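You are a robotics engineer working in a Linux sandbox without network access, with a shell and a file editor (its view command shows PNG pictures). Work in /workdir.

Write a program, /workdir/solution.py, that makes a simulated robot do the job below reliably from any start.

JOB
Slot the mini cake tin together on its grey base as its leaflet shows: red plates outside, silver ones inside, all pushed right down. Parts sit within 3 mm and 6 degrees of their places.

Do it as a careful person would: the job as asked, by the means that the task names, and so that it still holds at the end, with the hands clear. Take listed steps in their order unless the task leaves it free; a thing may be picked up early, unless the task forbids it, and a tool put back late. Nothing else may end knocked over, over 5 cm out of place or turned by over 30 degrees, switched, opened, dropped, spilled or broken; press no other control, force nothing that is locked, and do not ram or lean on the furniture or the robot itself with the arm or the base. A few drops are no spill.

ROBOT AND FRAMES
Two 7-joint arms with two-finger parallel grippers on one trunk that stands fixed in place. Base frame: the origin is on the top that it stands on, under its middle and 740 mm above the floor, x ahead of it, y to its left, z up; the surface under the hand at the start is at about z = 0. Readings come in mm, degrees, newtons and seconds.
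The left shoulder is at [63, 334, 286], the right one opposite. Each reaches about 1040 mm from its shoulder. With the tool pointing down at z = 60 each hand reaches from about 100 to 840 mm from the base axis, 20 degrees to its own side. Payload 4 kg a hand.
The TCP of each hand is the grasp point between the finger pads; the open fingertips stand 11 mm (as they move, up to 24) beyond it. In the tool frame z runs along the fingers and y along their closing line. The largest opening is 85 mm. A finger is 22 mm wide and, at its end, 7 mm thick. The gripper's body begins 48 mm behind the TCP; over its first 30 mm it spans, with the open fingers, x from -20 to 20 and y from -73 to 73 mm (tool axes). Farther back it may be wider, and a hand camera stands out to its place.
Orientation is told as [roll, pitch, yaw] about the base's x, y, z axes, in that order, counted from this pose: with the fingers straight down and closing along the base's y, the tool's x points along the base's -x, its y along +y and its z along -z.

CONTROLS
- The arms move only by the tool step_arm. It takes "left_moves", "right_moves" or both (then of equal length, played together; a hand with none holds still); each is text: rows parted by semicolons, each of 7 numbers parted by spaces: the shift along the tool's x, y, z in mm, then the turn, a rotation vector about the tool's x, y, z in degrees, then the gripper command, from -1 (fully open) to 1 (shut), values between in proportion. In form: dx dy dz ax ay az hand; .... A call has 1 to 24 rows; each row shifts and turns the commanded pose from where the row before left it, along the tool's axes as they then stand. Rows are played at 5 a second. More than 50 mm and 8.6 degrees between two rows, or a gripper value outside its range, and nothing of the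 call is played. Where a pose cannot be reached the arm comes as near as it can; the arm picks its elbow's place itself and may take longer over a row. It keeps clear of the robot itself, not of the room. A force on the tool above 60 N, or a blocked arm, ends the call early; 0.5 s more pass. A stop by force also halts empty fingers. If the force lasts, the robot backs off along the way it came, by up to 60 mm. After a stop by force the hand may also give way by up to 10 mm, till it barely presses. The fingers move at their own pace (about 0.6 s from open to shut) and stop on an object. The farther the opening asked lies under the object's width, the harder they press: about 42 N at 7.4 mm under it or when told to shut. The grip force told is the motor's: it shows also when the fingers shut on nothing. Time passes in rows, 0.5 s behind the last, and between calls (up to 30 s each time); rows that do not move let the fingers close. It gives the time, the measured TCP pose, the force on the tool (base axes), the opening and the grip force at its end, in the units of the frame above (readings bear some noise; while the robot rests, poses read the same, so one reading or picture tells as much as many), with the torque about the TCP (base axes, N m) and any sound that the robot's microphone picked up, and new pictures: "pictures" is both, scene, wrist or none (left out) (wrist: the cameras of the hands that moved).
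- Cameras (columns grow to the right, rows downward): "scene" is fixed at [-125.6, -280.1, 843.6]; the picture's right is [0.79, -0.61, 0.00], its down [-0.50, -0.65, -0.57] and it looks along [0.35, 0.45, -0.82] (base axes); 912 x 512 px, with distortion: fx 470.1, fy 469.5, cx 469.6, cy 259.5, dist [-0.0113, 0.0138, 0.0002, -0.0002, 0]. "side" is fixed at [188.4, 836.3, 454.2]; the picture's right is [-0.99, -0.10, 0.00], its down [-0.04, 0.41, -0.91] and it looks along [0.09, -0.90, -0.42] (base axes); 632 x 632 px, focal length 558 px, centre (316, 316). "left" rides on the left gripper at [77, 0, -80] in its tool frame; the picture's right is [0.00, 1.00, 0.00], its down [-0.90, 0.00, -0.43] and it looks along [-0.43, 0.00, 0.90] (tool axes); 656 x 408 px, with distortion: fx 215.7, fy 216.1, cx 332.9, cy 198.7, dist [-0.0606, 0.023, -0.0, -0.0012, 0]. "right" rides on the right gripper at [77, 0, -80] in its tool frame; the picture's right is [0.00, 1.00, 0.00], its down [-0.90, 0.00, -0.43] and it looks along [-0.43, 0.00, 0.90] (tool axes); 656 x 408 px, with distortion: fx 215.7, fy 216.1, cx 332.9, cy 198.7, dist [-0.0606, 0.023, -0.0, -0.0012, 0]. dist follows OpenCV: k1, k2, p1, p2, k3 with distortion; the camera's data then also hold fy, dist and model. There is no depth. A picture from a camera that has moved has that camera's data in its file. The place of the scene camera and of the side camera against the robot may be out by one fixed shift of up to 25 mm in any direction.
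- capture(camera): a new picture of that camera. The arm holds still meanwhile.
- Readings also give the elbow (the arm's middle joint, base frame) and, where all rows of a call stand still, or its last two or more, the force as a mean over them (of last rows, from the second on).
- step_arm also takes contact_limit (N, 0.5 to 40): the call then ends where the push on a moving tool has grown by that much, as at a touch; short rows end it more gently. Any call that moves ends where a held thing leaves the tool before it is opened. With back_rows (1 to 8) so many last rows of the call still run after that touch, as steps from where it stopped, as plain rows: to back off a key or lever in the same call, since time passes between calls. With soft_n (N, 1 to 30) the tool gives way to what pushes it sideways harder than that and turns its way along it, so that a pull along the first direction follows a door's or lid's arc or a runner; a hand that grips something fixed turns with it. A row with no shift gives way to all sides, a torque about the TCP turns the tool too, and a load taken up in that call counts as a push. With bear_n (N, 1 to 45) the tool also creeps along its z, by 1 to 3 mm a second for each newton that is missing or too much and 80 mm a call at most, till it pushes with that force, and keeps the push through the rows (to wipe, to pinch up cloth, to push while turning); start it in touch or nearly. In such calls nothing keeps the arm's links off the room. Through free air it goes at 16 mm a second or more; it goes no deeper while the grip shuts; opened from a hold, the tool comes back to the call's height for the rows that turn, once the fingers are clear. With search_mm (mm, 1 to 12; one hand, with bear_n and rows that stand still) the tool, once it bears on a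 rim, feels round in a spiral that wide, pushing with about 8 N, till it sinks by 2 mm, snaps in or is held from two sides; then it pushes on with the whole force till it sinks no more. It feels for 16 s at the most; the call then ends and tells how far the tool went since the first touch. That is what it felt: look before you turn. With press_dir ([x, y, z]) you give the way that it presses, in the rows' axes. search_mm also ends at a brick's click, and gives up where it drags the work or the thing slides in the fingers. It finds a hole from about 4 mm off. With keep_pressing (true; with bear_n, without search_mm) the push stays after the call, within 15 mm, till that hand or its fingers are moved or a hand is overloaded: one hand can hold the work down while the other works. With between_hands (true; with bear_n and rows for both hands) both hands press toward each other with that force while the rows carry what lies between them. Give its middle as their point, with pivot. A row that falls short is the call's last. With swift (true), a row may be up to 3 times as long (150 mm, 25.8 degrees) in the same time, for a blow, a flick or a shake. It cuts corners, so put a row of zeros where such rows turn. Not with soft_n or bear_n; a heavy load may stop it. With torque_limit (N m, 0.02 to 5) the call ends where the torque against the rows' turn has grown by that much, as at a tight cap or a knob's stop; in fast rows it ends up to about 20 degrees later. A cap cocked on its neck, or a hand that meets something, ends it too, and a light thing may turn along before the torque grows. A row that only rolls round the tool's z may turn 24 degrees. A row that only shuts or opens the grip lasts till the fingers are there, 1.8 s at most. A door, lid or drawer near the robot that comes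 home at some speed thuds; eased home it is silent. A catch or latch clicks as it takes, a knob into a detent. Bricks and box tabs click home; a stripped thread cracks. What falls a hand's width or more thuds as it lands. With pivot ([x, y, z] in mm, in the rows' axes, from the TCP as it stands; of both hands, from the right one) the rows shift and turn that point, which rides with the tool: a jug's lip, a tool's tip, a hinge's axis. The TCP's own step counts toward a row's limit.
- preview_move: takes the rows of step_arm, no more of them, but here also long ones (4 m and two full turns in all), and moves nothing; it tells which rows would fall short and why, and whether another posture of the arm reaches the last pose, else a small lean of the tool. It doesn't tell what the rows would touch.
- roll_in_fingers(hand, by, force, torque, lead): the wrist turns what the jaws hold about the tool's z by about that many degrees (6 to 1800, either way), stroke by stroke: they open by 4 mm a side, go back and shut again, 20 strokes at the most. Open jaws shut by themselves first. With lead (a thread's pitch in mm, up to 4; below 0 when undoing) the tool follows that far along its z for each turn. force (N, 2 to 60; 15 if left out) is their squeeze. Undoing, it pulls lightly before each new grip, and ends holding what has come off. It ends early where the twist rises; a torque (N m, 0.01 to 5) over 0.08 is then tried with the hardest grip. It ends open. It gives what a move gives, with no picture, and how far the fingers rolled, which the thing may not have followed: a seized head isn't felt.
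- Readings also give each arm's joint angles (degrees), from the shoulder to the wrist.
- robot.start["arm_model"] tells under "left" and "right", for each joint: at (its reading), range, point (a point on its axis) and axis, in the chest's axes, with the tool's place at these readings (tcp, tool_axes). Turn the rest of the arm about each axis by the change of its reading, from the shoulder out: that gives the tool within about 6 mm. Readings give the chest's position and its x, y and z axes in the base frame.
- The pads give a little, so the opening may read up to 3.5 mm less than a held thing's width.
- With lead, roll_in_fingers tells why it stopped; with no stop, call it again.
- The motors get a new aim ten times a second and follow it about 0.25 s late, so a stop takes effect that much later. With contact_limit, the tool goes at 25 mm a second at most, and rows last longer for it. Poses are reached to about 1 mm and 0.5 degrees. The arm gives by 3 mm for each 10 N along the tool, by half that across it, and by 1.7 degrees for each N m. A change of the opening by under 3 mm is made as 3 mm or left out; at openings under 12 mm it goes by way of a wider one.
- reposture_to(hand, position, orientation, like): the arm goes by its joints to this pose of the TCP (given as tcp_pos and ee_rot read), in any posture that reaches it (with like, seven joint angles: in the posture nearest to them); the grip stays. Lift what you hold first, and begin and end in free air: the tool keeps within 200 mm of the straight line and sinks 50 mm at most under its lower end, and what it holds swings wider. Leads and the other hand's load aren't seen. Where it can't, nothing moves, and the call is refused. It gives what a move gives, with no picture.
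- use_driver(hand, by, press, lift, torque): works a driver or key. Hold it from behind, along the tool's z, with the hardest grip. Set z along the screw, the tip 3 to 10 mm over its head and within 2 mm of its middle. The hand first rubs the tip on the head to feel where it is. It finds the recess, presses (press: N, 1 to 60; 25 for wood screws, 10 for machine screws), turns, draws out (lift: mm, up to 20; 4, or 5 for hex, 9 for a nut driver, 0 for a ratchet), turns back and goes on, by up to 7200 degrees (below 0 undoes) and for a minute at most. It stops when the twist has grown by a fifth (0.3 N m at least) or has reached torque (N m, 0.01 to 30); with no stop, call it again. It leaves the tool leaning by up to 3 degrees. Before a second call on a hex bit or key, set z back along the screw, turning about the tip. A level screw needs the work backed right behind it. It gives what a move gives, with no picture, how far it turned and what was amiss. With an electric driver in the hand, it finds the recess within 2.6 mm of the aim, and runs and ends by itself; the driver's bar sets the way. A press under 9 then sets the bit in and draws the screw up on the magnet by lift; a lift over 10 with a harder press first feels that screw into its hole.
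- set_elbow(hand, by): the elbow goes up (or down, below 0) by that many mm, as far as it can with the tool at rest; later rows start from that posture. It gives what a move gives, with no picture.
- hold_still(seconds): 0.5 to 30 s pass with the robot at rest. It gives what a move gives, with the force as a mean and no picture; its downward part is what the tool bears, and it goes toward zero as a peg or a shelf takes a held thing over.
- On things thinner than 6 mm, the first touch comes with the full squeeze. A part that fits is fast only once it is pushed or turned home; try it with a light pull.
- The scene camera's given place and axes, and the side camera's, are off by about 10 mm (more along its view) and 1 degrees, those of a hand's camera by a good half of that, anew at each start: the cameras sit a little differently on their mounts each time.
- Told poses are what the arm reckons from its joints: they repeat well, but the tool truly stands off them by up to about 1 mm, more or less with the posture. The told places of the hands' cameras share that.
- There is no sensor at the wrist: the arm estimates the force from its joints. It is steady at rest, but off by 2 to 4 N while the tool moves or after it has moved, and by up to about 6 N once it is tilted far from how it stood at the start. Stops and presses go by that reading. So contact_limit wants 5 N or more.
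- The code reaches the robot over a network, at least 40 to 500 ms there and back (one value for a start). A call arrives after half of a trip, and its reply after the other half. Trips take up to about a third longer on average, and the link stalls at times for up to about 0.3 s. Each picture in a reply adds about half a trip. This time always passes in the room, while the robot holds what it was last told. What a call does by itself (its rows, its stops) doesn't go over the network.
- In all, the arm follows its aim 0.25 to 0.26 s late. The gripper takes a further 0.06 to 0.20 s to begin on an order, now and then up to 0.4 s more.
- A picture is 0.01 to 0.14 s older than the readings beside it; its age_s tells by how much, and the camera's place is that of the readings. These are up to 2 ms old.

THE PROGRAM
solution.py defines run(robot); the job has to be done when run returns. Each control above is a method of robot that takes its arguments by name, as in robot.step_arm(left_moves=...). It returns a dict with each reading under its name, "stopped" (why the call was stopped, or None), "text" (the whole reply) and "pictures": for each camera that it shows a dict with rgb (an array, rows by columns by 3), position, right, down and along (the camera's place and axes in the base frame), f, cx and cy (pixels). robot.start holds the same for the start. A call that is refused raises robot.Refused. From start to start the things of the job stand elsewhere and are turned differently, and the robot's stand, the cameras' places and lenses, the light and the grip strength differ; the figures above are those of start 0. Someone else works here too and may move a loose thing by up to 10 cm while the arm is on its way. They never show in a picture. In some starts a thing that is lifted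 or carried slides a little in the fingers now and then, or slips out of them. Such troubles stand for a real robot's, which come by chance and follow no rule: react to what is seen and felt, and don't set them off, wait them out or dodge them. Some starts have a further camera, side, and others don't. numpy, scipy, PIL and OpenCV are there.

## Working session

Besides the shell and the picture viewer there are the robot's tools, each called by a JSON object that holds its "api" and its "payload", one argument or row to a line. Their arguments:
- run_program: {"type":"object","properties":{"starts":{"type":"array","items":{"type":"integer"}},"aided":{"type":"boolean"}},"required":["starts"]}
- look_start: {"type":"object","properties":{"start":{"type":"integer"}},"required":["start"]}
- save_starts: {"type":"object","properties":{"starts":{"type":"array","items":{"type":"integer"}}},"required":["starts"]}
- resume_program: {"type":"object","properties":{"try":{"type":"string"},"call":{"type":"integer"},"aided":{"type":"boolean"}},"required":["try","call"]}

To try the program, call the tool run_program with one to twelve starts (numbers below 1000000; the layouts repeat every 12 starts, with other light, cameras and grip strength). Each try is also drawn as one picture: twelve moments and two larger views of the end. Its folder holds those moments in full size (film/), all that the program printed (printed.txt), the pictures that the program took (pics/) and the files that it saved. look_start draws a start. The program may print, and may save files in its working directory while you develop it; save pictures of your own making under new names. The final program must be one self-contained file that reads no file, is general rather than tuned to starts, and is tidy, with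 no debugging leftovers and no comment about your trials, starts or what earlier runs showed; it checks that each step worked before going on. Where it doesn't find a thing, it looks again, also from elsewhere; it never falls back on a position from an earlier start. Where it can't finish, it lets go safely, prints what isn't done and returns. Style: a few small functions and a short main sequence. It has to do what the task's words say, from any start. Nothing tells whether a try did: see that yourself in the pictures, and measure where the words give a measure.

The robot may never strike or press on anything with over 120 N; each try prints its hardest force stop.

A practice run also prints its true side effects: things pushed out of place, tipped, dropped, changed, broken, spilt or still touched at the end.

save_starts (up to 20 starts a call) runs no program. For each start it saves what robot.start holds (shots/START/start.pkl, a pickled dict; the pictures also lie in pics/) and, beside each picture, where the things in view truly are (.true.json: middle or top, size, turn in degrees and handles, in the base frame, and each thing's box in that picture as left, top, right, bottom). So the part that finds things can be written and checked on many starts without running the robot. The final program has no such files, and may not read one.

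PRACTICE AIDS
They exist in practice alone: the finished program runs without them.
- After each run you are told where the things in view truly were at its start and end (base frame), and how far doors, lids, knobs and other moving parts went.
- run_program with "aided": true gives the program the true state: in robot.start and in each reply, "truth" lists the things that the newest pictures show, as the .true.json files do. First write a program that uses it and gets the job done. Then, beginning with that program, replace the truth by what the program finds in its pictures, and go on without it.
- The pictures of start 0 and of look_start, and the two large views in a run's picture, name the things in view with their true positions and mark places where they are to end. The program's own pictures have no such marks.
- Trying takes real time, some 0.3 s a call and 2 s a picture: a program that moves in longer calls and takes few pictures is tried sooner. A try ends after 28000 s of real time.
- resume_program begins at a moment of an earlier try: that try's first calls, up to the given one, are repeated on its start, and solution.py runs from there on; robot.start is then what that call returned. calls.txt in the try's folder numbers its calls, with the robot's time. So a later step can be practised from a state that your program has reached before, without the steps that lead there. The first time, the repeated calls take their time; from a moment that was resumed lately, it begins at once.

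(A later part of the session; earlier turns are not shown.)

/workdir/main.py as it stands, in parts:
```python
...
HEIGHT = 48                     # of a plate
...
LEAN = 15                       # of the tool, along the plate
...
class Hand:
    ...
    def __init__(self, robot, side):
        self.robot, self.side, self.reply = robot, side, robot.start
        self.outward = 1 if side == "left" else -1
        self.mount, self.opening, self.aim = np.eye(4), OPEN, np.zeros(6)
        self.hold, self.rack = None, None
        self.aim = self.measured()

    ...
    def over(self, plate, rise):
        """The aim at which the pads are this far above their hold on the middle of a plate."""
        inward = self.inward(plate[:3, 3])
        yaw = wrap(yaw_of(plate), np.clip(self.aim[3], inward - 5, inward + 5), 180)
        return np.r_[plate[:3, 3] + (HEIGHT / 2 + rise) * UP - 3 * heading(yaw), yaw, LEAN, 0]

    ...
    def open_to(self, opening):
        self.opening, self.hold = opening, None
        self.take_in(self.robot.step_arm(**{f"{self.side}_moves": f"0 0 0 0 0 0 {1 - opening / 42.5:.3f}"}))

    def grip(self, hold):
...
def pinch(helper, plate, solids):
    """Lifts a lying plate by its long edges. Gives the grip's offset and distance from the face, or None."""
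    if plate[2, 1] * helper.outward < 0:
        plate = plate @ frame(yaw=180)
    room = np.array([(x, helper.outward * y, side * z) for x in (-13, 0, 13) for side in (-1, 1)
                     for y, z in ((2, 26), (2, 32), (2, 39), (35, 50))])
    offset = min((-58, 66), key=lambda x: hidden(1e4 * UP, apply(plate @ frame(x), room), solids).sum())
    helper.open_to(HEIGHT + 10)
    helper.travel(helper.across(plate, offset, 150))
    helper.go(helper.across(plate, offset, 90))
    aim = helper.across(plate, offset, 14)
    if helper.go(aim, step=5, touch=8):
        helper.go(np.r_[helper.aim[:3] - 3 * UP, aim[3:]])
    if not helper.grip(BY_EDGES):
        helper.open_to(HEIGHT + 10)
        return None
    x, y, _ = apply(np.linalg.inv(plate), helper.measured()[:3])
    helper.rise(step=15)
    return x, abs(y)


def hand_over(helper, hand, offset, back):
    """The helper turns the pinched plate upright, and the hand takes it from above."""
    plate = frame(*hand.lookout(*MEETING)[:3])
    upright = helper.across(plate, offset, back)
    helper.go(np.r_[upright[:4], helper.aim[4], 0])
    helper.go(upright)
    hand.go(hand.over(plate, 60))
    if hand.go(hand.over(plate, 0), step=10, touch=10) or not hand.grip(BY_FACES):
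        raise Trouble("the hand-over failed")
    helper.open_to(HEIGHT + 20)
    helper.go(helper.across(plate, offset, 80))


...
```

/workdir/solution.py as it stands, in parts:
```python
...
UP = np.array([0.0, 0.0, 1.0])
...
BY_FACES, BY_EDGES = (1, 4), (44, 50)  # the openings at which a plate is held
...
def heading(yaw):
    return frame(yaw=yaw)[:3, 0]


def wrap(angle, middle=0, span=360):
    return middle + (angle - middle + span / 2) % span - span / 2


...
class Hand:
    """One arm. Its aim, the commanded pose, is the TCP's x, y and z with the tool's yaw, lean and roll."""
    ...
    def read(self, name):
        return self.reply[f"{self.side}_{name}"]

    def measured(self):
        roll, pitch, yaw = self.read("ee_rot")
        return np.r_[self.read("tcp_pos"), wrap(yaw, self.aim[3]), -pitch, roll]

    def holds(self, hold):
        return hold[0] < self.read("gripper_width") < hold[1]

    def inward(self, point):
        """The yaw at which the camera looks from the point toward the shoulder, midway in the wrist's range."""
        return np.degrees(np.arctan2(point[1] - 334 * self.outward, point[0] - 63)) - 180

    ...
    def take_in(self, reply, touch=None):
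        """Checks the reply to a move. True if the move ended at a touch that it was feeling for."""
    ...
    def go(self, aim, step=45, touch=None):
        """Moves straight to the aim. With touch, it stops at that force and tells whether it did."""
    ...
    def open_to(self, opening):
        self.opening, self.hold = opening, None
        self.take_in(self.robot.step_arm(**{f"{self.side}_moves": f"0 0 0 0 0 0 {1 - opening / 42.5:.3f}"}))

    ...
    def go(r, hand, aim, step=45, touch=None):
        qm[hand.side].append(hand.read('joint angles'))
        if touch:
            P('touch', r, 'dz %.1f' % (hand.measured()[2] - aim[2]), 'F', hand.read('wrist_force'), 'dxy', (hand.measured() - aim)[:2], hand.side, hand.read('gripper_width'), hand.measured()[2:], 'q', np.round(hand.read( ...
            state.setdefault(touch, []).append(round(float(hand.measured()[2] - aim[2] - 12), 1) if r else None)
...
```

```bash
cd /workdir; sed -n 305,420p main.py
```

```text
    """Moves the pose and the camera's mount, each within its play, until the parts' edges lie on the shots'."""
    play, total = np.r_[play, mount_play], np.zeros(12)
    for reach in np.geomspace(first_reach, 1.5, 7):
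        found = [match(shot, placed(parts, pose), others, reach) for shot in shots]
        slopes = play * np.vstack([np.hstack([leverage(pose, f), -leverage(shot.pose, f)])
                                   for shot, f in zip(shots, found)])
        offset, trust = np.concatenate([f.offset for f in found]), np.concatenate([f.trust for f in found])
        step = np.zeros(12)
        for _ in range(6):
            weight = trust / (1 + ((offset - slopes @ step) / (reach / 3)) ** 2)
            step = np.linalg.solve(slopes.T @ (weight[:, None] * slopes) + np.eye(12),
                                   slopes.T @ (weight * offset) - total)
        total += step
        pose = pose @ nudge((step * play)[:6])
        shots = [shot.remounted(shot.mount @ nudge((step * play)[6:])) for shot in shots]
    return judge(parts, pose, shots, others)


def best(fits):
    return max(fits, key=lambda found: found.evidence)


def edge_map(shot, grid, height):
    """How far edges at this height stand out from the clutter, for 18 directions and every second grid point."""
    pixels = shot.pixels(np.dstack([grid, np.full(grid.shape[:2], height)]))
    plan = shot.colours(pixels)
    gx, gy = cv2.Sobel(plan, -1, 0, 1) / 8, cv2.Sobel(plan, -1, 1, 0) / 8
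    xx, yy, xy = (gx * gx).sum(2), (gy * gy).sum(2), (gx * gy).sum(2)
    size = np.sqrt(xx + yy)
    size = shot.clear(pixels) * size / (size + 5)
    bins = np.round(np.arctan2(-2 * xy, yy - xx) / np.radians(20)).astype(np.int8)
    layers = [cv2.dilate(size * (abs((bins - i + 9) % 18 - 9) <= 1), np.ones((3, 3)))[::2, ::2] for i in range(18)]
    return [layer - cv2.blur(layer, (11, 11)) for layer in layers]


def guesses(parts, shot, yaw, count=5, cell=4, rim=42):
    """The likeliest poses under the camera and within a quarter turn of yaw, by the parts' level edges."""
    points, ways = gather(parts)
    level = (abs(ways[:, 2]) < 0.1) & ~hidden(1e4 * UP, points, parts)
    points, ways = (a[level][::max(1, level.sum() // 160)] for a in (points, ways))
    size = int(2.6 * shot.pose[2, 3] / cell)
    ticks = np.arange(-size - 2 * rim, size + 2 * rim) * cell / 2
    grid = np.dstack(np.meshgrid(ticks, ticks, indexing="ij")) + shot.pose[:2, 3]
    heights = np.round(points[:, 2] / cell) * cell
    maps = {height: edge_map(shot, grid, height) for height in set(heights)}
    yaws = yaw + np.arange(-90, 90, 2)
    score = np.zeros((len(yaws), size, size), np.float32)
    for total, turn in zip(score, yaws):
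        corners = np.round(apply(frame(yaw=turn), points)[:, :2] / cell).astype(int) + rim
        bins = np.round((np.degrees(np.arctan2(ways[:, 1], ways[:, 0])) + turn) / 10).astype(int) % 18
        for (i, j), way, height in zip(corners, bins, heights):
            total += maps[height][way][i:i + size, j:j + size]
    for _ in range(count):
        k, i, j = np.unravel_index(score.argmax(), score.shape)
        yield frame(*grid[2 * (i + rim), 2 * (j + rim)], 0, yaws[k])
        score[max(k - 4, 0):k + 5, max(i - 2, 0):i + 3, max(j - 2, 0):j + 3] = 0


def sight(holder, shots, mount_play=FIXED):
    """Tells whether one of the shots shows the holder, and if so takes its pose from the best fit."""
    found = best(fit(holder.parts(), start, [shot], mount_play=mount_play) for shot in shots
                 for start in (holder.pose, *guesses(holder.parts(), shot, yaw_of(holder.pose))))
    if found.share > HOLDER_SHARE:
        holder.pose = found.pose
    return found.share > HOLDER_SHARE


def fit_mount(holder, shots):
    """Fits the holder's pose and the camera's mount together, from many starts scattered about the best so far."""
    scatter, parts = np.random.default_rng(0).normal, holder.parts()
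    found = judge(parts, holder.pose, shots, ())
    for _ in range(24):
        mount = found.shots[0].mount @ nudge(scatter(0, LOOSE_MOUNT / 2))
        trial = fit(parts, found.pose @ frame(*scatter(0, 7, 2)), [shot.remounted(mount) for shot in shots],
                    mount_play=LOOSE_MOUNT, first_reach=16)
        found = best([found, trial])
    return fit(parts, found.pose, found.shots, mount_play=LOOSE_MOUNT, first_reach=3)


def plate_at(shot, holder, key, plate, place):
    """The exact place of the plate that stands at about this place in the holder, or None."""
    found = fit([(plate, np.eye(4))], holder.pose @ place, [shot], IN_GROOVE, others=holder.solids(without=key))
    return np.linalg.inv(holder.pose) @ found.pose if found.share > PLATE_SHARE else None


def plate_lying(shots, plate, solids):
    """The pose of a plate that lies on one of its faces, on the table or on the solids, or None."""
    for shot in shots:
        shot.mask(solids)
    lies = [nudge([0, 0, height, roll, 0, 0]) for height in (5, 45) for roll in (-90, 90)]
    found = best(fit([(plate, np.eye(4))], guess @ lie, shots, FALLEN, others=solids, first_reach=12)
                 for shot in shots for lie in lies for guess in guesses([(plate, lie)], shot, 0))
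    return found.pose if found.share > FALLEN_SHARE and abs(found.pose[2, 1]) > 0.7 else None


def redness(shot, plate):
    """Judged by the plate's top edge, since silver faces mirror their neighbours."""
    pixels = shot.pixels(apply(plate, np.linspace([-80, 0, HEIGHT / 2], [80, 0, HEIGHT / 2], 60)))
    red, green, _ = shot.colours(pixels[None])[0].T
    return np.median(((red - green) / (red + green + 1))[shot.clear(pixels)])


# ---------------------------------------------------------------- moving

def attitude(yaw, lean, roll):
    return Rotation.from_euler("xyz", [roll, -lean, yaw], degrees=True)


def tool_axes(aim):
    return attitude(*aim[3:]).as_matrix() @ np.diag([-1, 1, -1])


class Hand:
    """One arm. Its aim, the commanded pose, is the TCP's x, y and z with the tool's yaw, lean and roll."""

    def __init__(self, robot, side):
```

```bash
cd /workdir; cat hook.py mk.sh resumeD.py which.txt; cat testD.py; ls runs | tail -30; wc main.py main_v2.py
```

```text
# ======== dev hook (not part of the final program)
import pickle, time, traceback
_run = run
def run(robot):
    import sys
    G = globals(); log = open('log.txt', 'w'); pics = []; notes = []; known = {}; state = {'t': 0, 'seed': int(robot.start['pictures']['left']['rgb'].sum()) if robot.start.get('pictures') else 0, 'truths': [], 'mounts': {}}
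    def P(*a): print(f"{state['t']:6.1f}", *a, file=log); log.flush()
    def note(*a): notes.append(f"{state['t']:.0f}s " + ' '.join(str(x) for x in a)); P('!!', *a)
    np.set_printoptions(precision=1, suppress=True, linewidth=200)
    def wrapf(obj, name, after=None, before=None):
        f = getattr(obj, name) if isinstance(obj, type) else obj[name]
        def g(*a, **k):
            if before: before(*a, **k)
            try: r = f(*a, **k)
            except Slipped:
                if name == 'take_in': note('SLIPPED at', a[0].measured()[:4])
                raise
            if after: after(r, *a, **k)
            return r
        if isinstance(obj, type): setattr(obj, name, g)
        else: obj[name] = g
    def terr(holder, pose):
        t = known.get({'base': 'cake tin base', 'rack of long plates': 'long plate rack', 'rack of short plates': 'short plate rack'}[holder.name])
        if not t: return ''
        d = np.linalg.inv(frame(*t['centre'][:2], 0, t['yaw'])) @ pose
        return np.array([d[0, 3], d[1, 3], wrap(yaw_of(d), 0, 180)])
    cap = robot.capture
    class R:
        start = robot.start; Refused = robot.Refused
        def __getattr__(s, n):
            f = getattr(robot, n)
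            def g(**k):
                r = f(**k); state['t'] = r.get('clock', state['t'])
                for t in r.get('truth') or []: known[t['name']] = t
                if n == 'capture': state['truth'] = r.get('truth'); state['truths'].append(r.get('truth') or [])
                extra = [l for l in r['text'].split('\n') if l and not l.startswith(('clock', 'left_', 'right_', 'chest', 'left joints', 'right joints'))]
                if extra and n != 'capture' and 'as much as was asked' not in extra[0]: P('  >>', str(extra)[:170])
                return r
            return g
    def look(shot, hand):
        state['mounts'][hand.side] = hand.mount
        pics.append(dict(shot.data, side=hand.side, w=hand.read('gripper_width'), loaded=bool(hand.hold), mount=hand.mount, truth=state.get('truth'), t=state['t'], aim=hand.aim, tag=sys._getframe(3).f_code.co_name))
    wrapf(Hand, 'look', look)
    wrapf(Hand, 'take_in')
    qm = {'left': [], 'right': []}
    def go(r, hand, aim, step=45, touch=None):
        qm[hand.side].append(hand.read('joint angles'))
        if touch:
            P('touch', r, 'dz %.1f' % (hand.measured()[2] - aim[2]), 'F', hand.read('wrist_force'), 'dxy', (hand.measured() - aim)[:2], hand.side, hand.read('gripper_width'), hand.measured()[2:], 'q', np.round(hand.read('joint angles')))
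            state.setdefault(touch, []).append(round(float(hand.measured()[2] - aim[2] - 12), 1) if r else None)
    wrapf(Hand, 'go', go)
    wrapf(Hand, 'grip', lambda r, hand, o: (P('grip', r, hand.read('gripper_width'), hand.read('grip_force'), hand.read('wrist_force')), r or note('MISSED', o, hand.read('gripper_width'))))
    wrapf(G, 'plate_lying', lambda r, *a: note('LYING', None if r is None else (r[:3, 3], round(yaw_of(r)), round(r[2, 1], 2)), 'share %.2f' % state['f2'].share))
    wrapf(G, 'pinch', lambda r, *a: note('PINCH', r and np.array(r)))
    wrapf(G, 'best', lambda f, *a: state.update(f2=f)) if 0 else 0
    def bst(f, fits):
        state['f2'] = f
        if sys._getframe(2).f_code.co_name == 'sight': state['f'] = f
    wrapf(G, 'best', bst)
    def srch(ok, holder, shots, *a):
        f = state['f']
        P('search', len(pics) - 1, len(shots), holder.name, 'share %.2f ev %.0f' % (f.share, f.evidence), 'gap %.1f' % gap(f.pose, state['p']), f.pose[:2, 3], '%.1f' % yaw_of(f.pose), terr(holder, f.pose))
        if len(shots) == 1 and (not ok or gap(f.pose, state['p']) > 6): (P if 'FAKE' in G else note)('RELOOK', holder.name, 'share %.2f gap %.1f' % (f.share, gap(f.pose, state['p'])))
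    wrapf(G, 'sight', srch, before=lambda holder, *a: state.update(p=holder.pose))
    wrapf(G, 'plate_at', lambda r, shot, holder, key, plate, place: P('  plate', key, None if r is None else (np.linalg.inv(place) @ r)[:3, 3], None if r is None else '%.2f' % redness(shot, holder.pose @ r)))
    wrapf(G, 'calibrate', lambda r, hand, tin: state['mounts'].update({hand.side: hand.mount}))
    wrapf(G, 'calibrate', lambda r, hand, tin: P('CAL', hand.side, hand.mount[:3, 3], Rotation.from_matrix(hand.mount[:3, :3]).as_rotvec(degrees=True), terr(tin, tin.pose)))
    wrapf(G, 'fit', lambda r, parts, pose, shots, *a, **k: P('calfit %.2f' % r.share) if k.get('first_reach') == 3 else 0)
    wrapf(G, 'fit', lambda r, parts, pose, shots, *a, **k: P('  pshare %.2f' % r.share) if k.get('others') else 0)
    wrapf(G, 'transfer', before=lambda hand, helper, rack, tin, step, *a: P('=====', step.name))
    if 'FAKE' in G:
        rng = np.random.default_rng(int(robot.start['pictures']['left']['rgb'].sum()))
        def fake(hand, holder, place):
            if rng.random() < FAKE:
                a, d, y = rng.uniform(0, 360), rng.uniform(8, 100), rng.choice([0, rng.uniform(-25, 25)])
                if rng.random() < .3: a = rng.choice([0, 90, 180, 270]); y = 0
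                holder.pose = holder.pose @ frame(*(d * heading(a))[:2], 0, y); P('FAKE', round(a), round(d), round(y)); state['fakes'] = state.get('fakes', 0) + 1
        wrapf(G, 'approach', before=fake)
    if 'TEST' in G: TEST(G, wrapf, P, state)
    t0 = time.time()
    try: _run(R())
    except Exception as e:
        if type(e).__name__ != 'Done': print(traceback.format_exc()[-900:])
    finally:
        pickle.dump(pics, open('ex.pkl', 'wb')); pickle.dump(qm, open('q.pkl', 'wb'))
        print('\n'.join(notes + [f"t={state['t']:.0f} fakes={state.get('fakes', 0)} pics={len(pics)} ins={state.get(15)} press={state.get(12)} grasp={[x for x in state.get(10, []) if x]}".replace(', ', ' ')]))
#!/bin/sh
cd /workdir; cat main.py hook.py > solution.py

def _run(robot):
    name = open('/workdir/which.txt').read().strip()
    d = pickle.load(open(f'/workdir/runs/{name}/drop.pkl', 'rb'))
    plan = leaflet(); long, short = plan
    rack = long if d['kind'] == 'long' else short
    rack.pose = d['rack'][0]; rack.plates = {y: (rack.plate, p) for y, p in d['rack'][1].items()}
    tin = Holder('base', base_shape()); tin.pose = d['tin'][0]
    tin.plates = {k: ((long if k.startswith('long') else short).plate, p) for k, p in d['tin'][1].items()}
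    H = {s: Hand(robot, s) for s in ('left', 'right')}
    for s, h in H.items(): h.mount = d['mounts'][s]; h.aim[3] = wrap(h.aim[3], h.inward(h.aim))
    hand, helper = H[d['side']], H['left' if d['side'] == 'right' else 'right']
    hand.rack = rack
    steps = [s for s in plan[rack] if s.name not in tin.plates]
    def snap(tag, *cams):
        for c in cams: cv2.imwrite(f'snap_{tag}_{c}.png', robot.capture(camera=c)['pictures'][c]['rgb'][:, :, ::-1])
    g = Hand.grip
    def grip(self, hold):
        r = g(self, hold)
        if hold == BY_EDGES: snap('pinch', self.side, 'scene')
        elif helper.hold: snap('meet', 'left', 'right', 'scene')
        return r
    Hand.grip = grip
    rt = retrieve; n = [0]
    def retr(*a):
        n[0] += 1
        if n[0] > 2: raise Trouble('dev limit')
        return rt(*a)
    globals()['retrieve'] = retr
    try:
        transfer(hand, helper, rack, tin, steps[0], len(steps)); press(hand, tin, steps[0].seat); hand.park(); print('RECOVERED')
    except (Trouble, robot.Refused) as t:
        print('Stopped', str(t)[:300]); withdraw(H['left']); withdraw(H['right'])
016_start28

def TEST(G, wrapf, P, state):
    """Drops plate DROPS[k] in mid carry, saves pictures of where it fell, and stops."""
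    rng = np.random.default_rng(state['seed'])
    n = {'plate': 0, 'at': int(rng.integers(1, 10))}
    def new(hand, rack, tin, step, *a): n.update(plate=n['plate'] + 1, rack=rack, tin=tin, step=step)
    wrapf(G, 'transfer', before=new)
    def before(hand, holder, place):
        if hand.loaded and n['plate'] == n['at']:
            aim = hand.over(holder.pose @ place, CARRY); way = aim - hand.aim
            count = int(np.ceil(max(np.linalg.norm(way[:3]) / 45, np.linalg.norm(way[3:]) / 8, 1)))
            path = np.linspace(hand.aim, aim, count + 1); k = int(rng.integers(0, count - 1))
            rows = [[*tool_axes(a).T @ (b - a)[:3], *Rotation.from_matrix(tool_axes(a).T @ tool_axes(b)).as_rotvec(degrees=True), 1 if i < k else 0.75] for i, (a, b) in enumerate(zip(path, path[1:]))]
            hand.reply = hand.robot.step_arm(**{hand.side + '_moves': ';'.join(' '.join(f'{v:.3f}' for v in r) for r in rows)})
            hand.aim, hand.loaded = hand.measured(), False
            hand.grip(OPEN); hand.rise()
            shots = survey(hand, 0)
            rack, tin = n['rack'], n['tin']
            known = placed(rack.parts(), rack.pose) + placed(tin.parts(), tin.pose)
            ts = [t for s in shots for t in state['truths'][-3:] for t in t if ' tin ' in t['name'] and ('long' in t['name'] or 'short' in t['name']) and t['name'].startswith(rack.name.split()[2])]
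            t = max(ts, key=lambda t: min(np.linalg.norm(p[:3, 3] - t['centre']) for _, p in known))
            c = np.array([*t['centre'][:2], 0])
            for turn, aside, height in MOUNT_VIEWS:
                yaw = hand.inward(c) + turn
                hand.travel(np.r_[c + aside * heading(yaw + 90) + (height + 30) * UP, yaw, 0, 0])
                shots.append(hand.look())
            print('DROP', n['at'], k, count, t)
            pickle.dump(dict(shots=[(s.data, s.mount, s.opening) for s in shots], truth=t, kind=rack.name.split()[2], side=hand.side,
                             rack=(rack.pose, {y: p for y, (_, p) in rack.plates.items()}), tin=(tin.pose, {k: p for k, (_, p) in tin.plates.items()}), mounts=state['mounts']), open('drop.pkl', 'wb'))
            hand.park()
            raise Done
    wrapf(G, 'approach', before=before)
class Done(Exception): pass
015_start205
015_start206
015_start207
015_start208
015_start209
015_start210
015_start211
015_start212
015_start213
015_start214
015_start215
016_start24
016_start25
016_start26
016_start27
016_start28
016_start29
016_start30
016_start31
016_start32
016_start33
016_start34
016_start35
017_start28
018_start28
019_start28
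020_start28
021_start28
022_start28
023_start28
  769  4403 34104 main.py
  669  3847 29681 main_v2.py
 1438  8250 63785 total
```

```bash
cd /workdir; cat exp1.py; cut -c1-200 runs/022_start28/log.txt | tail -40; sed -n '122,142p' runs/022_start28/calls.txt | cut -c1-220
```

```text
def _run(robot):
    h = Hand(robot, 'right'); h.aim[3] = wrap(h.aim[3], h.inward(h.aim)); h.opening = 0; h.hold = BY_EDGES
    ims = []
    def st(tag):
        ims.append(np.hstack([robot.capture(camera='right')['pictures']['right']['rgb'][:300, 200:460, ::-1], robot.capture(camera='scene')['pictures']['scene']['rgb'][30:330, 250:550, ::-1]]))
        print(tag, h.measured(), 'w', h.read('gripper_width'), 'g', h.read('grip_force'), 'F', h.read('wrist_force'), 'T', h.read('torque'))
    st('gripped')
    try:
        for z in (45, 90, 140):
            h.go(np.r_[h.aim[:2], z, h.aim[3:]], 15); st(z)
    except Slipped: st('slipped')
    while len(ims) < 4: ims.append(ims[-1])
    cv2.imwrite('/workdir/tmp.png', np.vstack([np.hstack(ims[:2]), np.hstack(ims[2:])]))
 313.4   pshare 0.06
 313.4   pshare 0.03
 313.4   pshare 0.05
 313.4   pshare 0.06
 313.4 !! LYING (array([308.9, 260.6,   0.8]), -6, np.float64(-1.0)) share 0.86
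 350.6 touch True dz 6.8 F [-0.7, -1.1, 1.0] dxy [1.1 0.8] right 58.0 [  21.7 -185.8  -20.3    0.1] q [ 83.  64.  29.  63.  -7.  52. -72.]
 353.1 grip True 48.1 27.7 [-1.1, -1.4, 5.9]
 356.1 !! PINCH [67.  22.9]
 358.7   >> ['stopped in row 3 (right hand): the held thing left the tool; the commanded pose is now the measured one']
 358.7 !! SLIPPED at [ 416.6  207.1  228.4 -200.2]
 376.6 search 13 1 base share 0.52 ev 248 gap 0.6 [291.   91.1] -26.3 [ 0.9  0.3 -0.3]
 376.6   pshare 0.03
 376.6   plate long red plate at 75 mm None None
 379.6 search 14 1 rack of long plates share 0.77 ev 274 gap 0.5 [304.  363.9] 3.8 [ 0.   0.9 -0.2]
 379.6   pshare 0.06
 379.6   plate -51 None None
 379.6   pshare 0.02
 379.6   plate -17 None None
 379.6   pshare 0.07
 379.6   plate 17 None None
 379.6   pshare 0.07
 379.6   plate 51 None None
 381.8 search 15 1 rack of long plates share 0.75 ev 266 gap 0.5 [303.4 363.9] 3.7 [-0.5  0.9 -0.3]
 381.8   pshare 0.04
 381.8   plate -51 None None
 381.8   pshare 0.08
 381.8   plate -17 None None
 381.8   pshare 0.05
 381.8   plate 17 None None
 381.8   pshare 0.02
 381.8   plate 51 None None
 384.1 search 16 1 rack of long plates share 0.76 ev 274 gap 0.2 [303.5 363.8] 3.8 [-0.5  0.9 -0.2]
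 384.1   pshare 0.04
 384.1   plate -51 None None
 384.1   pshare 0.07
 384.1   plate -17 None None
 384.1   pshare 0.06
 384.1   plate 17 None None
 384.1   pshare 0.14
 384.1   plate 51 None None
122 270.3 s reposture_to
123 271.5 s step_arm
124 275.6 s step_arm
125 276.6 s step_arm
126 278.4 s step_arm
127 278.6 s capture
128 278.8 s capture
129 281.4 s step_arm
130 282.6 s step_arm
131 283.9 s step_arm
132 284.9 s step_arm
133 288.7 s step_arm
134 292.9 s reposture_to
135 293.7 s step_arm
136 294.8 s step_arm
137 298.7 s reposture_to
138 298.9 s capture
139 301.4 s reposture_to
140 301.5 s capture
141 303.4 s reposture_to
142 303.6 s capture
```

```bash
cd /workdir; for d in runs/016_start* runs/015_start*; do echo $d $(grep -h -o 'ins=\[[^]]*\]' $d/printed.txt) $(grep -c SLIPPED $d/printed.txt); done; grep -h SLIPPED runs/01[0-5]*/printed.txt runs/009*/printed.txt runs/022*/printed.txt| cut -c1-100
```

```text
runs/016_start24 0
runs/016_start25 ins=[-0.1 0.6 -0.3 -0.1 -0.2] 0
runs/016_start26 ins=[0.2 -0.2 7.9] 1
runs/016_start27 ins=[-0.2 -0.1 -0.2 -0.9] 0
runs/016_start28 ins=[-0.3 -0.4 -0.3] 0
runs/016_start29 ins=[6.4 -0.1 -0.2 0.0] 1
runs/016_start30 ins=[-0.7 -0.7 -0.7 7.7 0.7 0.7 4.2] 0
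runs/016_start31 ins=[0.0 2.9 0.4 11.0 0.0 0.6 0.0 0.1] 1
runs/016_start32 ins=[0.6 6.5 7.1 0.0 0.0] 0
runs/016_start33 ins=[-0.5 -2.7 -0.8] 0
runs/016_start34 ins=[-0.4 -1.0 -0.4] 0
runs/016_start35 0
runs/015_start204 ins=[-0.2 -0.7 -0.7 1.8 0.2 0.0 4.1 5.7 -0.9] 2
runs/015_start205 ins=[0.1 10.6 0.2 0.1 -0.2 5.9 0.3 0.2 4.2] 1
runs/015_start206 ins=[-0.1 6.6 0.0 7.6 -0.6 0.1 2.5 -0.5 -0.1] 4
runs/015_start207 ins=[-0.4 0.0 4.1 0.1 -0.3 4.2 0.6 -0.4 0.1] 1
runs/015_start208 ins=[0.5 -0.4 -0.2 0.1 0.5 0.0 0.7 0.7 0.3] 0
runs/015_start209 ins=[-0.5 3.9 -0.6 6.2 -0.7 -0.9 -0.9 0.6 2.4] 0
runs/015_start210 ins=[0.6 0.0 0.3 0.1 0.0 0.0 -0.3 0.0 0.0] 0
runs/015_start211 ins=[0.2 0.4 0.2 0.3 0.0 0.3 0.2 6.4 0.0] 0
runs/015_start212 ins=[-0.2 0.1 -0.4 -0.3 0.2 -0.3 -0.1 -0.1 0.0] 0
runs/015_start213 ins=[-0.3 -0.1 0.2 0.7 0.5 -0.3 -0.4 0.1 -0.1] 1
runs/015_start214 ins=[3.4 -0.2] 1
runs/015_start215 ins=[-0.2 0.0 0.1 0.4 0.3 -0.3 0.7 0.7 0.6] 0
258s SLIPPED at [ 378.8 -256.6  122.7 -188.5]
393s SLIPPED at [ 348.8 -251.9  139.8 -191.9]
136s SLIPPED at [ 285.1   67.6  121.5 -205.9]
170s SLIPPED at [ 307.3  113.2  120.8 -206. ]
204s SLIPPED at [ 263.9   23.   120.7 -206.3]
237s SLIPPED at [ 329.7  158.8  120.7 -205.4]
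290s SLIPPED at [ 294.4   93.   121.3 -116.1]
324s SLIPPED at [ 339.5   71.4  120.8 -116. ]
360s SLIPPED at [ 249.5  115.4  121.  -116.2]
396s SLIPPED at [ 384.9   50.4  121.  -116.1]
433s SLIPPED at [ 205.5  136.9  120.4 -116.1]
184s SLIPPED at [ 270.1  295.5  118.5 -159.8]
375s SLIPPED at [ 298.  -125.8  114.7 -204.3]
383s SLIPPED at [ 242.1 -158.   124.9 -182. ]
166s SLIPPED at [ 341.4  258.4  124.7 -179.8]
346s SLIPPED at [ 244.4 -261.1  129.  -184.8]
402s SLIPPED at [ 246.9 -228.5  121.9 -185.1]
488s SLIPPED at [ 257.  -127.9  117.7 -185.1]
233s SLIPPED at [ 342.8  271.7  136.5 -183.7]
172s SLIPPED at [ 304.5  241.   125.5 -201.6]
200s SLIPPED at [ 223.7   70.5  137.1 -244. ]
122s SLIPPED at [ 296.8  300.9  129.4 -183. ]
294s SLIPPED at [ 243.3 -260.6  117.5 -184.9]
283s SLIPPED at [355.5 229.5 150.  -34.8]
359s SLIPPED at [ 416.6  207.1  228.4 -200.2]
```

```bash
cd /workdir
cat > exp2.py <<'E'
def _run(robot):
    h = Hand(robot, 'right'); h.aim[3] = wrap(h.aim[3], h.inward(h.aim)); h.opening = 58
    def plate_true():
        r = robot.capture(camera='right')
        ts = [t for t in r['truth'] if 'long' in t['name'] and 'rack' not in t['name'] and t['centre'][2] < 10]
        return ts[0]
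    t = plate_true(); print(t, h.aim)
    base = h.aim.copy()
    for lean, opening, push in CASES:
        t = plate_true()
        yaw = wrap(t['yaw'], base[3], 180)
        c = np.array(t['centre'], float)
        p = c + OFF * heading(yaw)
        h.go(np.r_[p[:2], 70, yaw, lean, 0])
        aim = np.r_[p[:2], 10, yaw, lean, 0]
        h.go(aim, 5, 8); z0 = h.measured()[2]
        h.go(np.r_[h.aim[:3] - push * UP, aim[3:]])
        h.open_to(opening); w, g, F = h.read('gripper_width'), h.read('grip_force'), h.read('wrist_force')
        z1 = h.measured()[2]
        h.hold = BY_EDGES if h.holds(BY_EDGES) else None
        out = []
        try:
            h.go(np.r_[h.aim[:2], 60, h.aim[3:]], 15)
            for k in range(6):
                h.take_in(robot.hold_still(seconds=3)); r = robot.capture(camera='right')
                tt = [t for t in r['truth'] if t['name'] == plate_name(r, c)]
                out.append((h.read('gripper_width'), tt[0]['centre'][2] if tt else None))
            h.go(np.r_[h.aim[:2], z0 + 2, h.aim[3:]], 15)
        except (Slipped, Trouble) as e: out.append('LOST')
        print(lean, opening, push, 'z %.1f %.1f' % (z0, z1), w, g, F, out)
        h.open_to(58); h.go(np.r_[h.aim[:2], 70, h.aim[3:]])
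def plate_name(r, c):
    return min((t for t in r['truth']), key=lambda t: np.linalg.norm(np.array(t['centre'][:2]) - c[:2]))['name']
OFF = -58
CASES = [(-20, 0, 3), (-20, 46, 3), (-35, 0, 3), (-35, 46, 3), (-45, 0, 3)]
E
./mk.sh; cat exp2.py >> solution.py; grep -n "touch\|PINCH\|LYING" runs/022_start28/log.txt | cut -c1-200 | head
```

```text
89: 240.1 !! LYING (array([307.9, 243.9,   0.6]), -11, np.float64(1.0)) share 0.84
90: 275.6 touch True dz 7.3 F [0.0, -1.4, 0.9] dxy [-0.5  0.4] right 57.7 [ 21.9 -11.1 -20.   -0.1] q [ 54.  69.   3.  45. -21.  76. 123.]
92: 281.4 !! PINCH [-58.3  23. ]
185: 313.4 !! LYING (array([308.9, 260.6,   0.8]), -6, np.float64(-1.0)) share 0.86
186: 350.6 touch True dz 6.8 F [-0.7, -1.1, 1.0] dxy [1.1 0.8] right 58.0 [  21.7 -185.8  -20.3    0.1] q [ 83.  64.  29.  63.  -7.  52. -72.]
188: 356.1 !! PINCH [67.  22.9]
```

{"api": "resume_program", "payload": {
  "try": "022_start28",
  "call": 123,
  "aided": true
}}

```text
start 28: the program ran to its end; ended at 443 s after 106 calls; force stops 0; side effects: none; picture: runs/024_start28/film.png
truly, at the start (base frame, mm): cake tin base middle [292.0, 91.0, 13.0], turned 154.0 degrees; long tin side middle [303.0, 375.0, 32.0], turned 4.0 degrees; long tin divider middle [301.0, 409.0, 32.0], turned 4.0 degrees; long tin divider middle [308.0, 307.0, 32.0], turned 4.0 degrees; long tin side middle [305.0, 341.0, 32.0], turned 4.0 degrees; short tin side middle [372.0, -152.0, 32.0], turned -6.0 degrees; short tin divider middle [365.0, -220.0, 32.0], turned -6.0 degrees; short tin divider middle [375.0, -118.0, 32.0], turned -6.0 degrees; short tin divider middle [369.0, -186.0, 32.0], turned -6.0 degrees; short tin side middle [378.0, -85.0, 32.0], turned -6.0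 degrees; mini cake tin leaflet middle [602.0, 64.0, 133.0], turned -91.0 degrees; short plate rack middle [372.0, -152.0, 12.0], turned -6.0 degrees; long plate rack middle [304.0, 358.0, 12.0], turned 4.0 degrees; pusher middle [320.0, -345.0, 42.0], turned -90.0 degrees; pusher block middle [320.0, -380.0, 16.0], turned -90.0 degrees; pusher middle [321.0, -416.0, 42.0], turned -90.0 degrees
truly, at the end (base frame, mm): cake tin base middle [292.0, 91.0, 13.0], turned 154.0 degrees; long tin side middle [308.0, 243.0, 1.0], turned -11.0 degrees; long tin divider middle [302.0, 113.0, 28.0], turned -26.0 degrees; long tin divider middle [280.0, 68.0, 28.0], turned -26.0 degrees; long tin side middle [259.0, 24.0, 28.0], turned -26.0 degrees; short tin side middle [372.0, -152.0, 32.0], turned -6.0 degrees; short tin divider middle [365.0, -220.0, 32.0], turned -6.0 degrees; short tin divider middle [375.0, -118.0, 32.0], turned -6.0 degrees; short tin divider middle [369.0, -186.0, 32.0], turned -6.0 degrees; short tin side middle [378.0, -85.0, 32.0], turned -6.0 degrees; long plate rack middle [304.0, 364.0, 12.0], turned 4.0 degrees; mini cake tin leaflet middle [602.0, 64.0, 133.0], turned -91.0 degrees; short plate rack middle [372.0, -152.0, 12.0], turned -6.0 degrees
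{'name': 'long tin side', 'centre': [308.0, 243.0, 1.0], 'size': [240.0, 2.0, 48.0], 'yaw': -11.0, 'tilt': 90, 'foot_top_z': [0.0, 2.0]} [365.  232.   90.2 -11.1 -20.1  -0.1]
-20 0 3 z 38.8 35.5 0.0 20.0 [-0.1, 0.3, -1.0] [(0.0, 1.0), (0.0, 1.0), (0.0, 1.0), (0.0, 1.0), (0.0, 1.0), (0.0, 1.0)]
-20 46 3 z 38.2 34.5 46.3 0.1 [-0.2, 0.2, -1.6] [(46.3, 1.0), (46.3, 1.0), (46.3, 1.0), (46.3, 1.0), (46.3, 1.0), (46.3, 1.0)]
-35 0 3 z 38.2 35.1 0.0 22.3 [0.8, -0.1, -1.8] [(0.0, 1.0), (0.0, 1.0), (0.0, 1.0), (0.0, 1.0), (0.0, 1.0), (0.0, 1.0)]
-35 46 3 z 38.2 35.1 46.3 0.1 [0.0, -0.9, -3.4] [(46.3, 1.0), (46.3, 1.0), (46.3, 1.0), (46.3, 1.0), (46.3, 1.0), (46.3, 1.0)]
-45 0 3 z 37.6 34.8 0.0 22.3 [0.5, -0.1, -2.8] [(0.0, 1.0), (0.0, 1.0), (0.0, 1.0), (0.0, 1.0), (0.0, 1.0), (0.0, 1.0)]
t=443 fakes=0 pics=0 ins=None press=None grasp=[]
```

```bash
cd /workdir; sed -i 's/^OFF = -58/OFF = 58/' exp2.py; ./mk.sh; cat exp2.py >> solution.py
```

```text
(no output)
```

{"api": "resume_program", "payload": {
  "try": "022_start28",
  "call": 123,
  "aided": true
}}

```text
start 28: the program ran to its end; ended at 422 s after 90 calls; force stops 0; side effects: tin long is still touched; picture: runs/025_start28/film.png
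truly, at the start (base frame, mm): cake tin base middle [292.0, 91.0, 13.0], turned 154.0 degrees; long tin side middle [303.0, 375.0, 32.0], turned 4.0 degrees; long tin divider middle [301.0, 409.0, 32.0], turned 4.0 degrees; long tin divider middle [308.0, 307.0, 32.0], turned 4.0 degrees; long tin side middle [305.0, 341.0, 32.0], turned 4.0 degrees; short tin side middle [372.0, -152.0, 32.0], turned -6.0 degrees; short tin divider middle [365.0, -220.0, 32.0], turned -6.0 degrees; short tin divider middle [375.0, -118.0, 32.0], turned -6.0 degrees; short tin divider middle [369.0, -186.0, 32.0], turned -6.0 degrees; short tin side middle [378.0, -85.0, 32.0], turned -6.0 degrees; mini cake tin leaflet middle [602.0, 64.0, 133.0], turned -91.0 degrees; short plate rack middle [372.0, -152.0, 12.0], turned -6.0 degrees; long plate rack middle [304.0, 358.0, 12.0], turned 4.0 degrees; pusher middle [320.0, -345.0, 42.0], turned -90.0 degrees; pusher block middle [320.0, -380.0, 16.0], turned -90.0 degrees; pusher middle [321.0, -416.0, 42.0], turned -90.0 degrees
truly, at the end (base frame, mm): cake tin base middle [292.0, 91.0, 13.0], turned 154.0 degrees; long tin side middle [303.0, 235.0, 1.0], turned -15.0 degrees; long tin divider middle [302.0, 113.0, 28.0], turned -26.0 degrees; long tin divider middle [280.0, 68.0, 28.0], turned -26.0 degrees; long tin side middle [259.0, 24.0, 28.0], turned -26.0 degrees; short tin side middle [372.0, -152.0, 32.0], turned -6.0 degrees; short tin divider middle [365.0, -220.0, 32.0], turned -6.0 degrees; short tin divider middle [375.0, -118.0, 32.0], turned -6.0 degrees; short tin divider middle [369.0, -186.0, 32.0], turned -6.0 degrees; short tin side middle [378.0, -85.0, 32.0], turned -6.0 degrees; long plate rack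 middle [304.0, 362.0, 12.0], turned 4.0 degrees; mini cake tin leaflet middle [602.0, 64.0, 133.0], turned -91.0 degrees; short plate rack middle [372.0, -152.0, 12.0], turned -6.0 degrees
{'name': 'long tin side', 'centre': [308.0, 243.0, 1.0], 'size': [240.0, 2.0, 48.0], 'yaw': -11.0, 'tilt': 90, 'foot_top_z': [0.0, 2.0]} [365.  232.   90.2 -11.1 -20.1  -0.1]
-20 0 3 z 21.8 23.5 48.1 26.5 [-0.3, -0.6, 5.0] [(48.1, 35.0), (48.1, 35.0), (48.1, 34.0), (48.1, 34.0), (48.1, 34.0), (48.1, 33.0)]
-20 46 3 z 23.6 23.7 48.1 17.9 [-1.1, -0.3, 5.9] [(48.1, 23.0), (48.1, 23.0), (48.1, 23.0), (48.1, 23.0), (48.1, 23.0), (48.1, 23.0)]
-35 0 3 z 22.0 24.0 48.1 27.9 [0.0, -0.8, 5.1] [(48.1, 35.0), (48.1, 35.0), (48.1, 35.0), (48.1, 35.0), (48.1, 34.0), (48.1, 34.0)]
-35 46 3 z 23.4 23.6 48.1 15.5 [0.1, -1.1, 5.1] [(48.1, 24.0), (48.1, 24.0), (48.1, 24.0), (48.1, 24.0), (48.1, 24.0), (48.1, 24.0), 'LOST']
Traceback (most recent call last):
  File "solution.py", line 852, in run
    try: _run(R())
         ~~~~^^^^^
  File "solution.py", line 875, in _run
    h.open_to(opening); w, g, F = h.read('gripper_width'), h.read('grip_force'), h.read('wrist_force')
    ~~~~~~~~~^^^^^^^^^
  File "solution.py", line 493, in open_to
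    self.take_in(self.robot.step_arm(**{f"{self.side}_moves": f"0 0 0 0 0 0 {1 - opening / 42.5:.3f}"}))
    ~~~~~~~~~~~~^^^^^^^^^^^^^^^^^^^^^^^^^^^^^^^^^^^^^^^^^^^^^^^^^^^^^^^^^^^^^^^^^^^^^^^^^^^^^^^^^^^^^^^^
  File "solution.py", line 785, in g
    try: r = f(*a, **k)
             ~^^^^^^^^^
  File "solution.py", line 470, in take_in
    raise Trouble(f"the {self.side} arm stopped: {short}")
<run_path>.Trouble: the right arm stopped: stopped in row 1 (right hand): the held thing left the tool; the commanded pose is now the measured one

t=422 fakes=0 pics=0 ins=None press=None grasp=[]
```

```bash
cd /workdir
python - <<'E'
import re
s = open('main.py').read()
s = s.replace("""        self.hold, self.rack = None, None
""", """        self.hold, self.offset, self.rack = None, 0, None
""")
s = s.replace('''"""The aim at which the pads are this far above their hold on the middle of a plate."""''',
              '''"""The aim at which the pads are this far above their hold on a plate, which is offset from its middle."""''')
s = s.replace("(HEIGHT / 2 + rise) * UP - 3 * heading(yaw), yaw, LEAN, 0]", "(HEIGHT / 2 + rise) * UP + (self.offset - 3) * heading(yaw), yaw, LEAN, 0]")
s = s.replace("""        self.opening, self.hold = opening, None
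""", """        self.opening, self.hold = opening, None
        self.offset = 0 if opening else self.offset
""")
s = s.replace("offset = min((-58, 66), key", "offset = min((-8, 16, -33, 41, -58, 66), key")
s = s.replace("""    hand.go(hand.over(plate, 60))
    if hand.go""", """    beside = heading(0) * (offset - np.copysign(62, offset))
    hand.offset = beside @ heading(hand.over(plate, 0)[3])
    hand.go(hand.over(plate, 60))
    if hand.go""")
open('main.py', 'w').write(s)
E
./mk.sh; cat resumeD.py >> solution.py; echo 016_start28 > which.txt
```

```text
(no output)
```

{"api": "resume_program", "payload": {
  "try": "016_start28",
  "call": 105,
  "aided": true
}}

```text
start 28: the program ran to its end; ended at 323 s after 49 calls; force stops 0; side effects: none; picture: runs/026_start28/film.png
truly, at the start (base frame, mm): cake tin base middle [292.0, 91.0, 13.0], turned 154.0 degrees; long tin side middle [303.0, 375.0, 32.0], turned 4.0 degrees; long tin divider middle [301.0, 409.0, 32.0], turned 4.0 degrees; long tin divider middle [308.0, 307.0, 32.0], turned 4.0 degrees; long tin side middle [305.0, 341.0, 32.0], turned 4.0 degrees; short tin side middle [372.0, -152.0, 32.0], turned -6.0 degrees; short tin divider middle [365.0, -220.0, 32.0], turned -6.0 degrees; short tin divider middle [375.0, -118.0, 32.0], turned -6.0 degrees; short tin divider middle [369.0, -186.0, 32.0], turned -6.0 degrees; short tin side middle [378.0, -85.0, 32.0], turned -6.0 degrees; mini cake tin leaflet middle [602.0, 64.0, 133.0], turned -91.0 degrees; short plate rack middle [372.0, -152.0, 12.0], turned -6.0 degrees; long plate rack middle [304.0, 358.0, 12.0], turned 4.0 degrees; pusher middle [320.0, -345.0, 42.0], turned -90.0 degrees; pusher block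 middle [320.0, -380.0, 16.0], turned -90.0 degrees; pusher middle [321.0, -416.0, 42.0], turned -90.0 degrees
truly, at the end (base frame, mm): cake tin base middle [292.0, 91.0, 13.0], turned 154.0 degrees; long tin side middle [306.0, 312.0, 32.0], turned -176.0 degrees; long tin divider middle [302.0, 113.0, 28.0], turned -26.0 degrees; long tin divider middle [280.0, 68.0, 28.0], turned -26.0 degrees; long tin side middle [259.0, 24.0, 28.0], turned -26.0 degrees; short tin side middle [372.0, -152.0, 32.0], turned -6.0 degrees; short tin divider middle [365.0, -220.0, 32.0], turned -6.0 degrees; short tin divider middle [375.0, -118.0, 32.0], turned -6.0 degrees; short tin divider middle [369.0, -186.0, 32.0], turned -6.0 degrees; short tin side middle [378.0, -85.0, 32.0], turned -6.0 degrees; long plate rack middle [304.0, 363.0, 12.0], turned 4.0 degrees; mini cake tin leaflet middle [602.0, 64.0, 133.0], turned -91.0 degrees; short plate rack middle [372.0, -152.0, 12.0], turned -6.0 degrees
Stopped the right arm stopped: a pose was out of reach
240s LYING (array([307.9, 243.8,   0.9]), -11, np.float64(1.0)) share 0.84
282s PINCH [-8.3 22.8]
t=323 fakes=0 pics=7 ins=[-0.2] press=None grasp=[]
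```

```bash
cd /workdir; grep -v "pshare\|plate " runs/026_start28/log.txt | cut -c1-250 | tail -16; python - <<'E'
import cv2, numpy as np
d='runs/026_start28/'
a=[cv2.imread(d+f'snap_meet_{c}.png') for c in ('left','right','scene')]
top=np.hstack(a[:2]); s=cv2.resize(a[2],(1312,int(512*1312/912)))
cv2.imwrite('tmp.png',np.vstack([top,s]))
E
```

```text
 228.0 search 0 1 rack of long plates share 0.77 ev 275 gap 2.9 [303.4 363.7] 3.8 [-0.5  1.8 -0.2]
 230.0 search 1 1 rack of long plates share 0.78 ev 280 gap 0.1 [303.5 363.7] 3.8 [-0.4  1.7 -0.2]
 232.1 search 2 1 rack of long plates share 0.76 ev 274 gap 0.4 [303.3 363.5] 3.9 [-0.6  1.6 -0.1]
 240.2 !! LYING (array([307.9, 243.8,   0.9]), -11, np.float64(1.0)) share 0.84
 275.6 touch True dz 6.9 F [-0.2, -1.2, 0.8] dxy [-0.4  0.2] right 57.7 [ 21.8 -10.8 -20.1   0. ] q [ 58.  65.   4.  53. -23.  71. 122.]
 278.6 grip True 48.1 28.2 [-0.2, -2.3, 6.5]
 281.6 !! PINCH [-8.3 22.8]
 298.2 touch False dz 0.0 F [-0.2, 1.3, 0.7] dxy [ 0.3 -0.1] left 23.9 [ 254.  -179.9   15.1   -0.2] q [  0.  22. -18.  92.   2.  81. -19.]
 299.5 grip True 2.1 22.5 [-0.2, 1.4, 0.6]
 304.7   >> ['right hand out of reach, approached as far as the arm can: row 1 (row 1: joint 4 at its end (1 is at the shoulder); short by 20.0 mm and 4.0 degrees)']
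 306.4 search 6 1 rack of long plates share 0.68 ev 147 gap 0.1 [303.4 363.5] 3.9 [-0.5  1.5 -0.1]
 312.3 touch True dz 11.8 F [0.4, 2.2, -0.7] dxy [ 0.4 -0.9] left 2.1 [  55.8 -176.3   15.    -0.1] q [ -8.  35. -13. 118.   8.  43. -14.]
 322.6   >> ['right hand out of reach, approached as far as the arm can: row 1 (row 1: joint 4 at its end (1 is at the shoulder); short by 35.0 mm and 8.0 degrees)']
```

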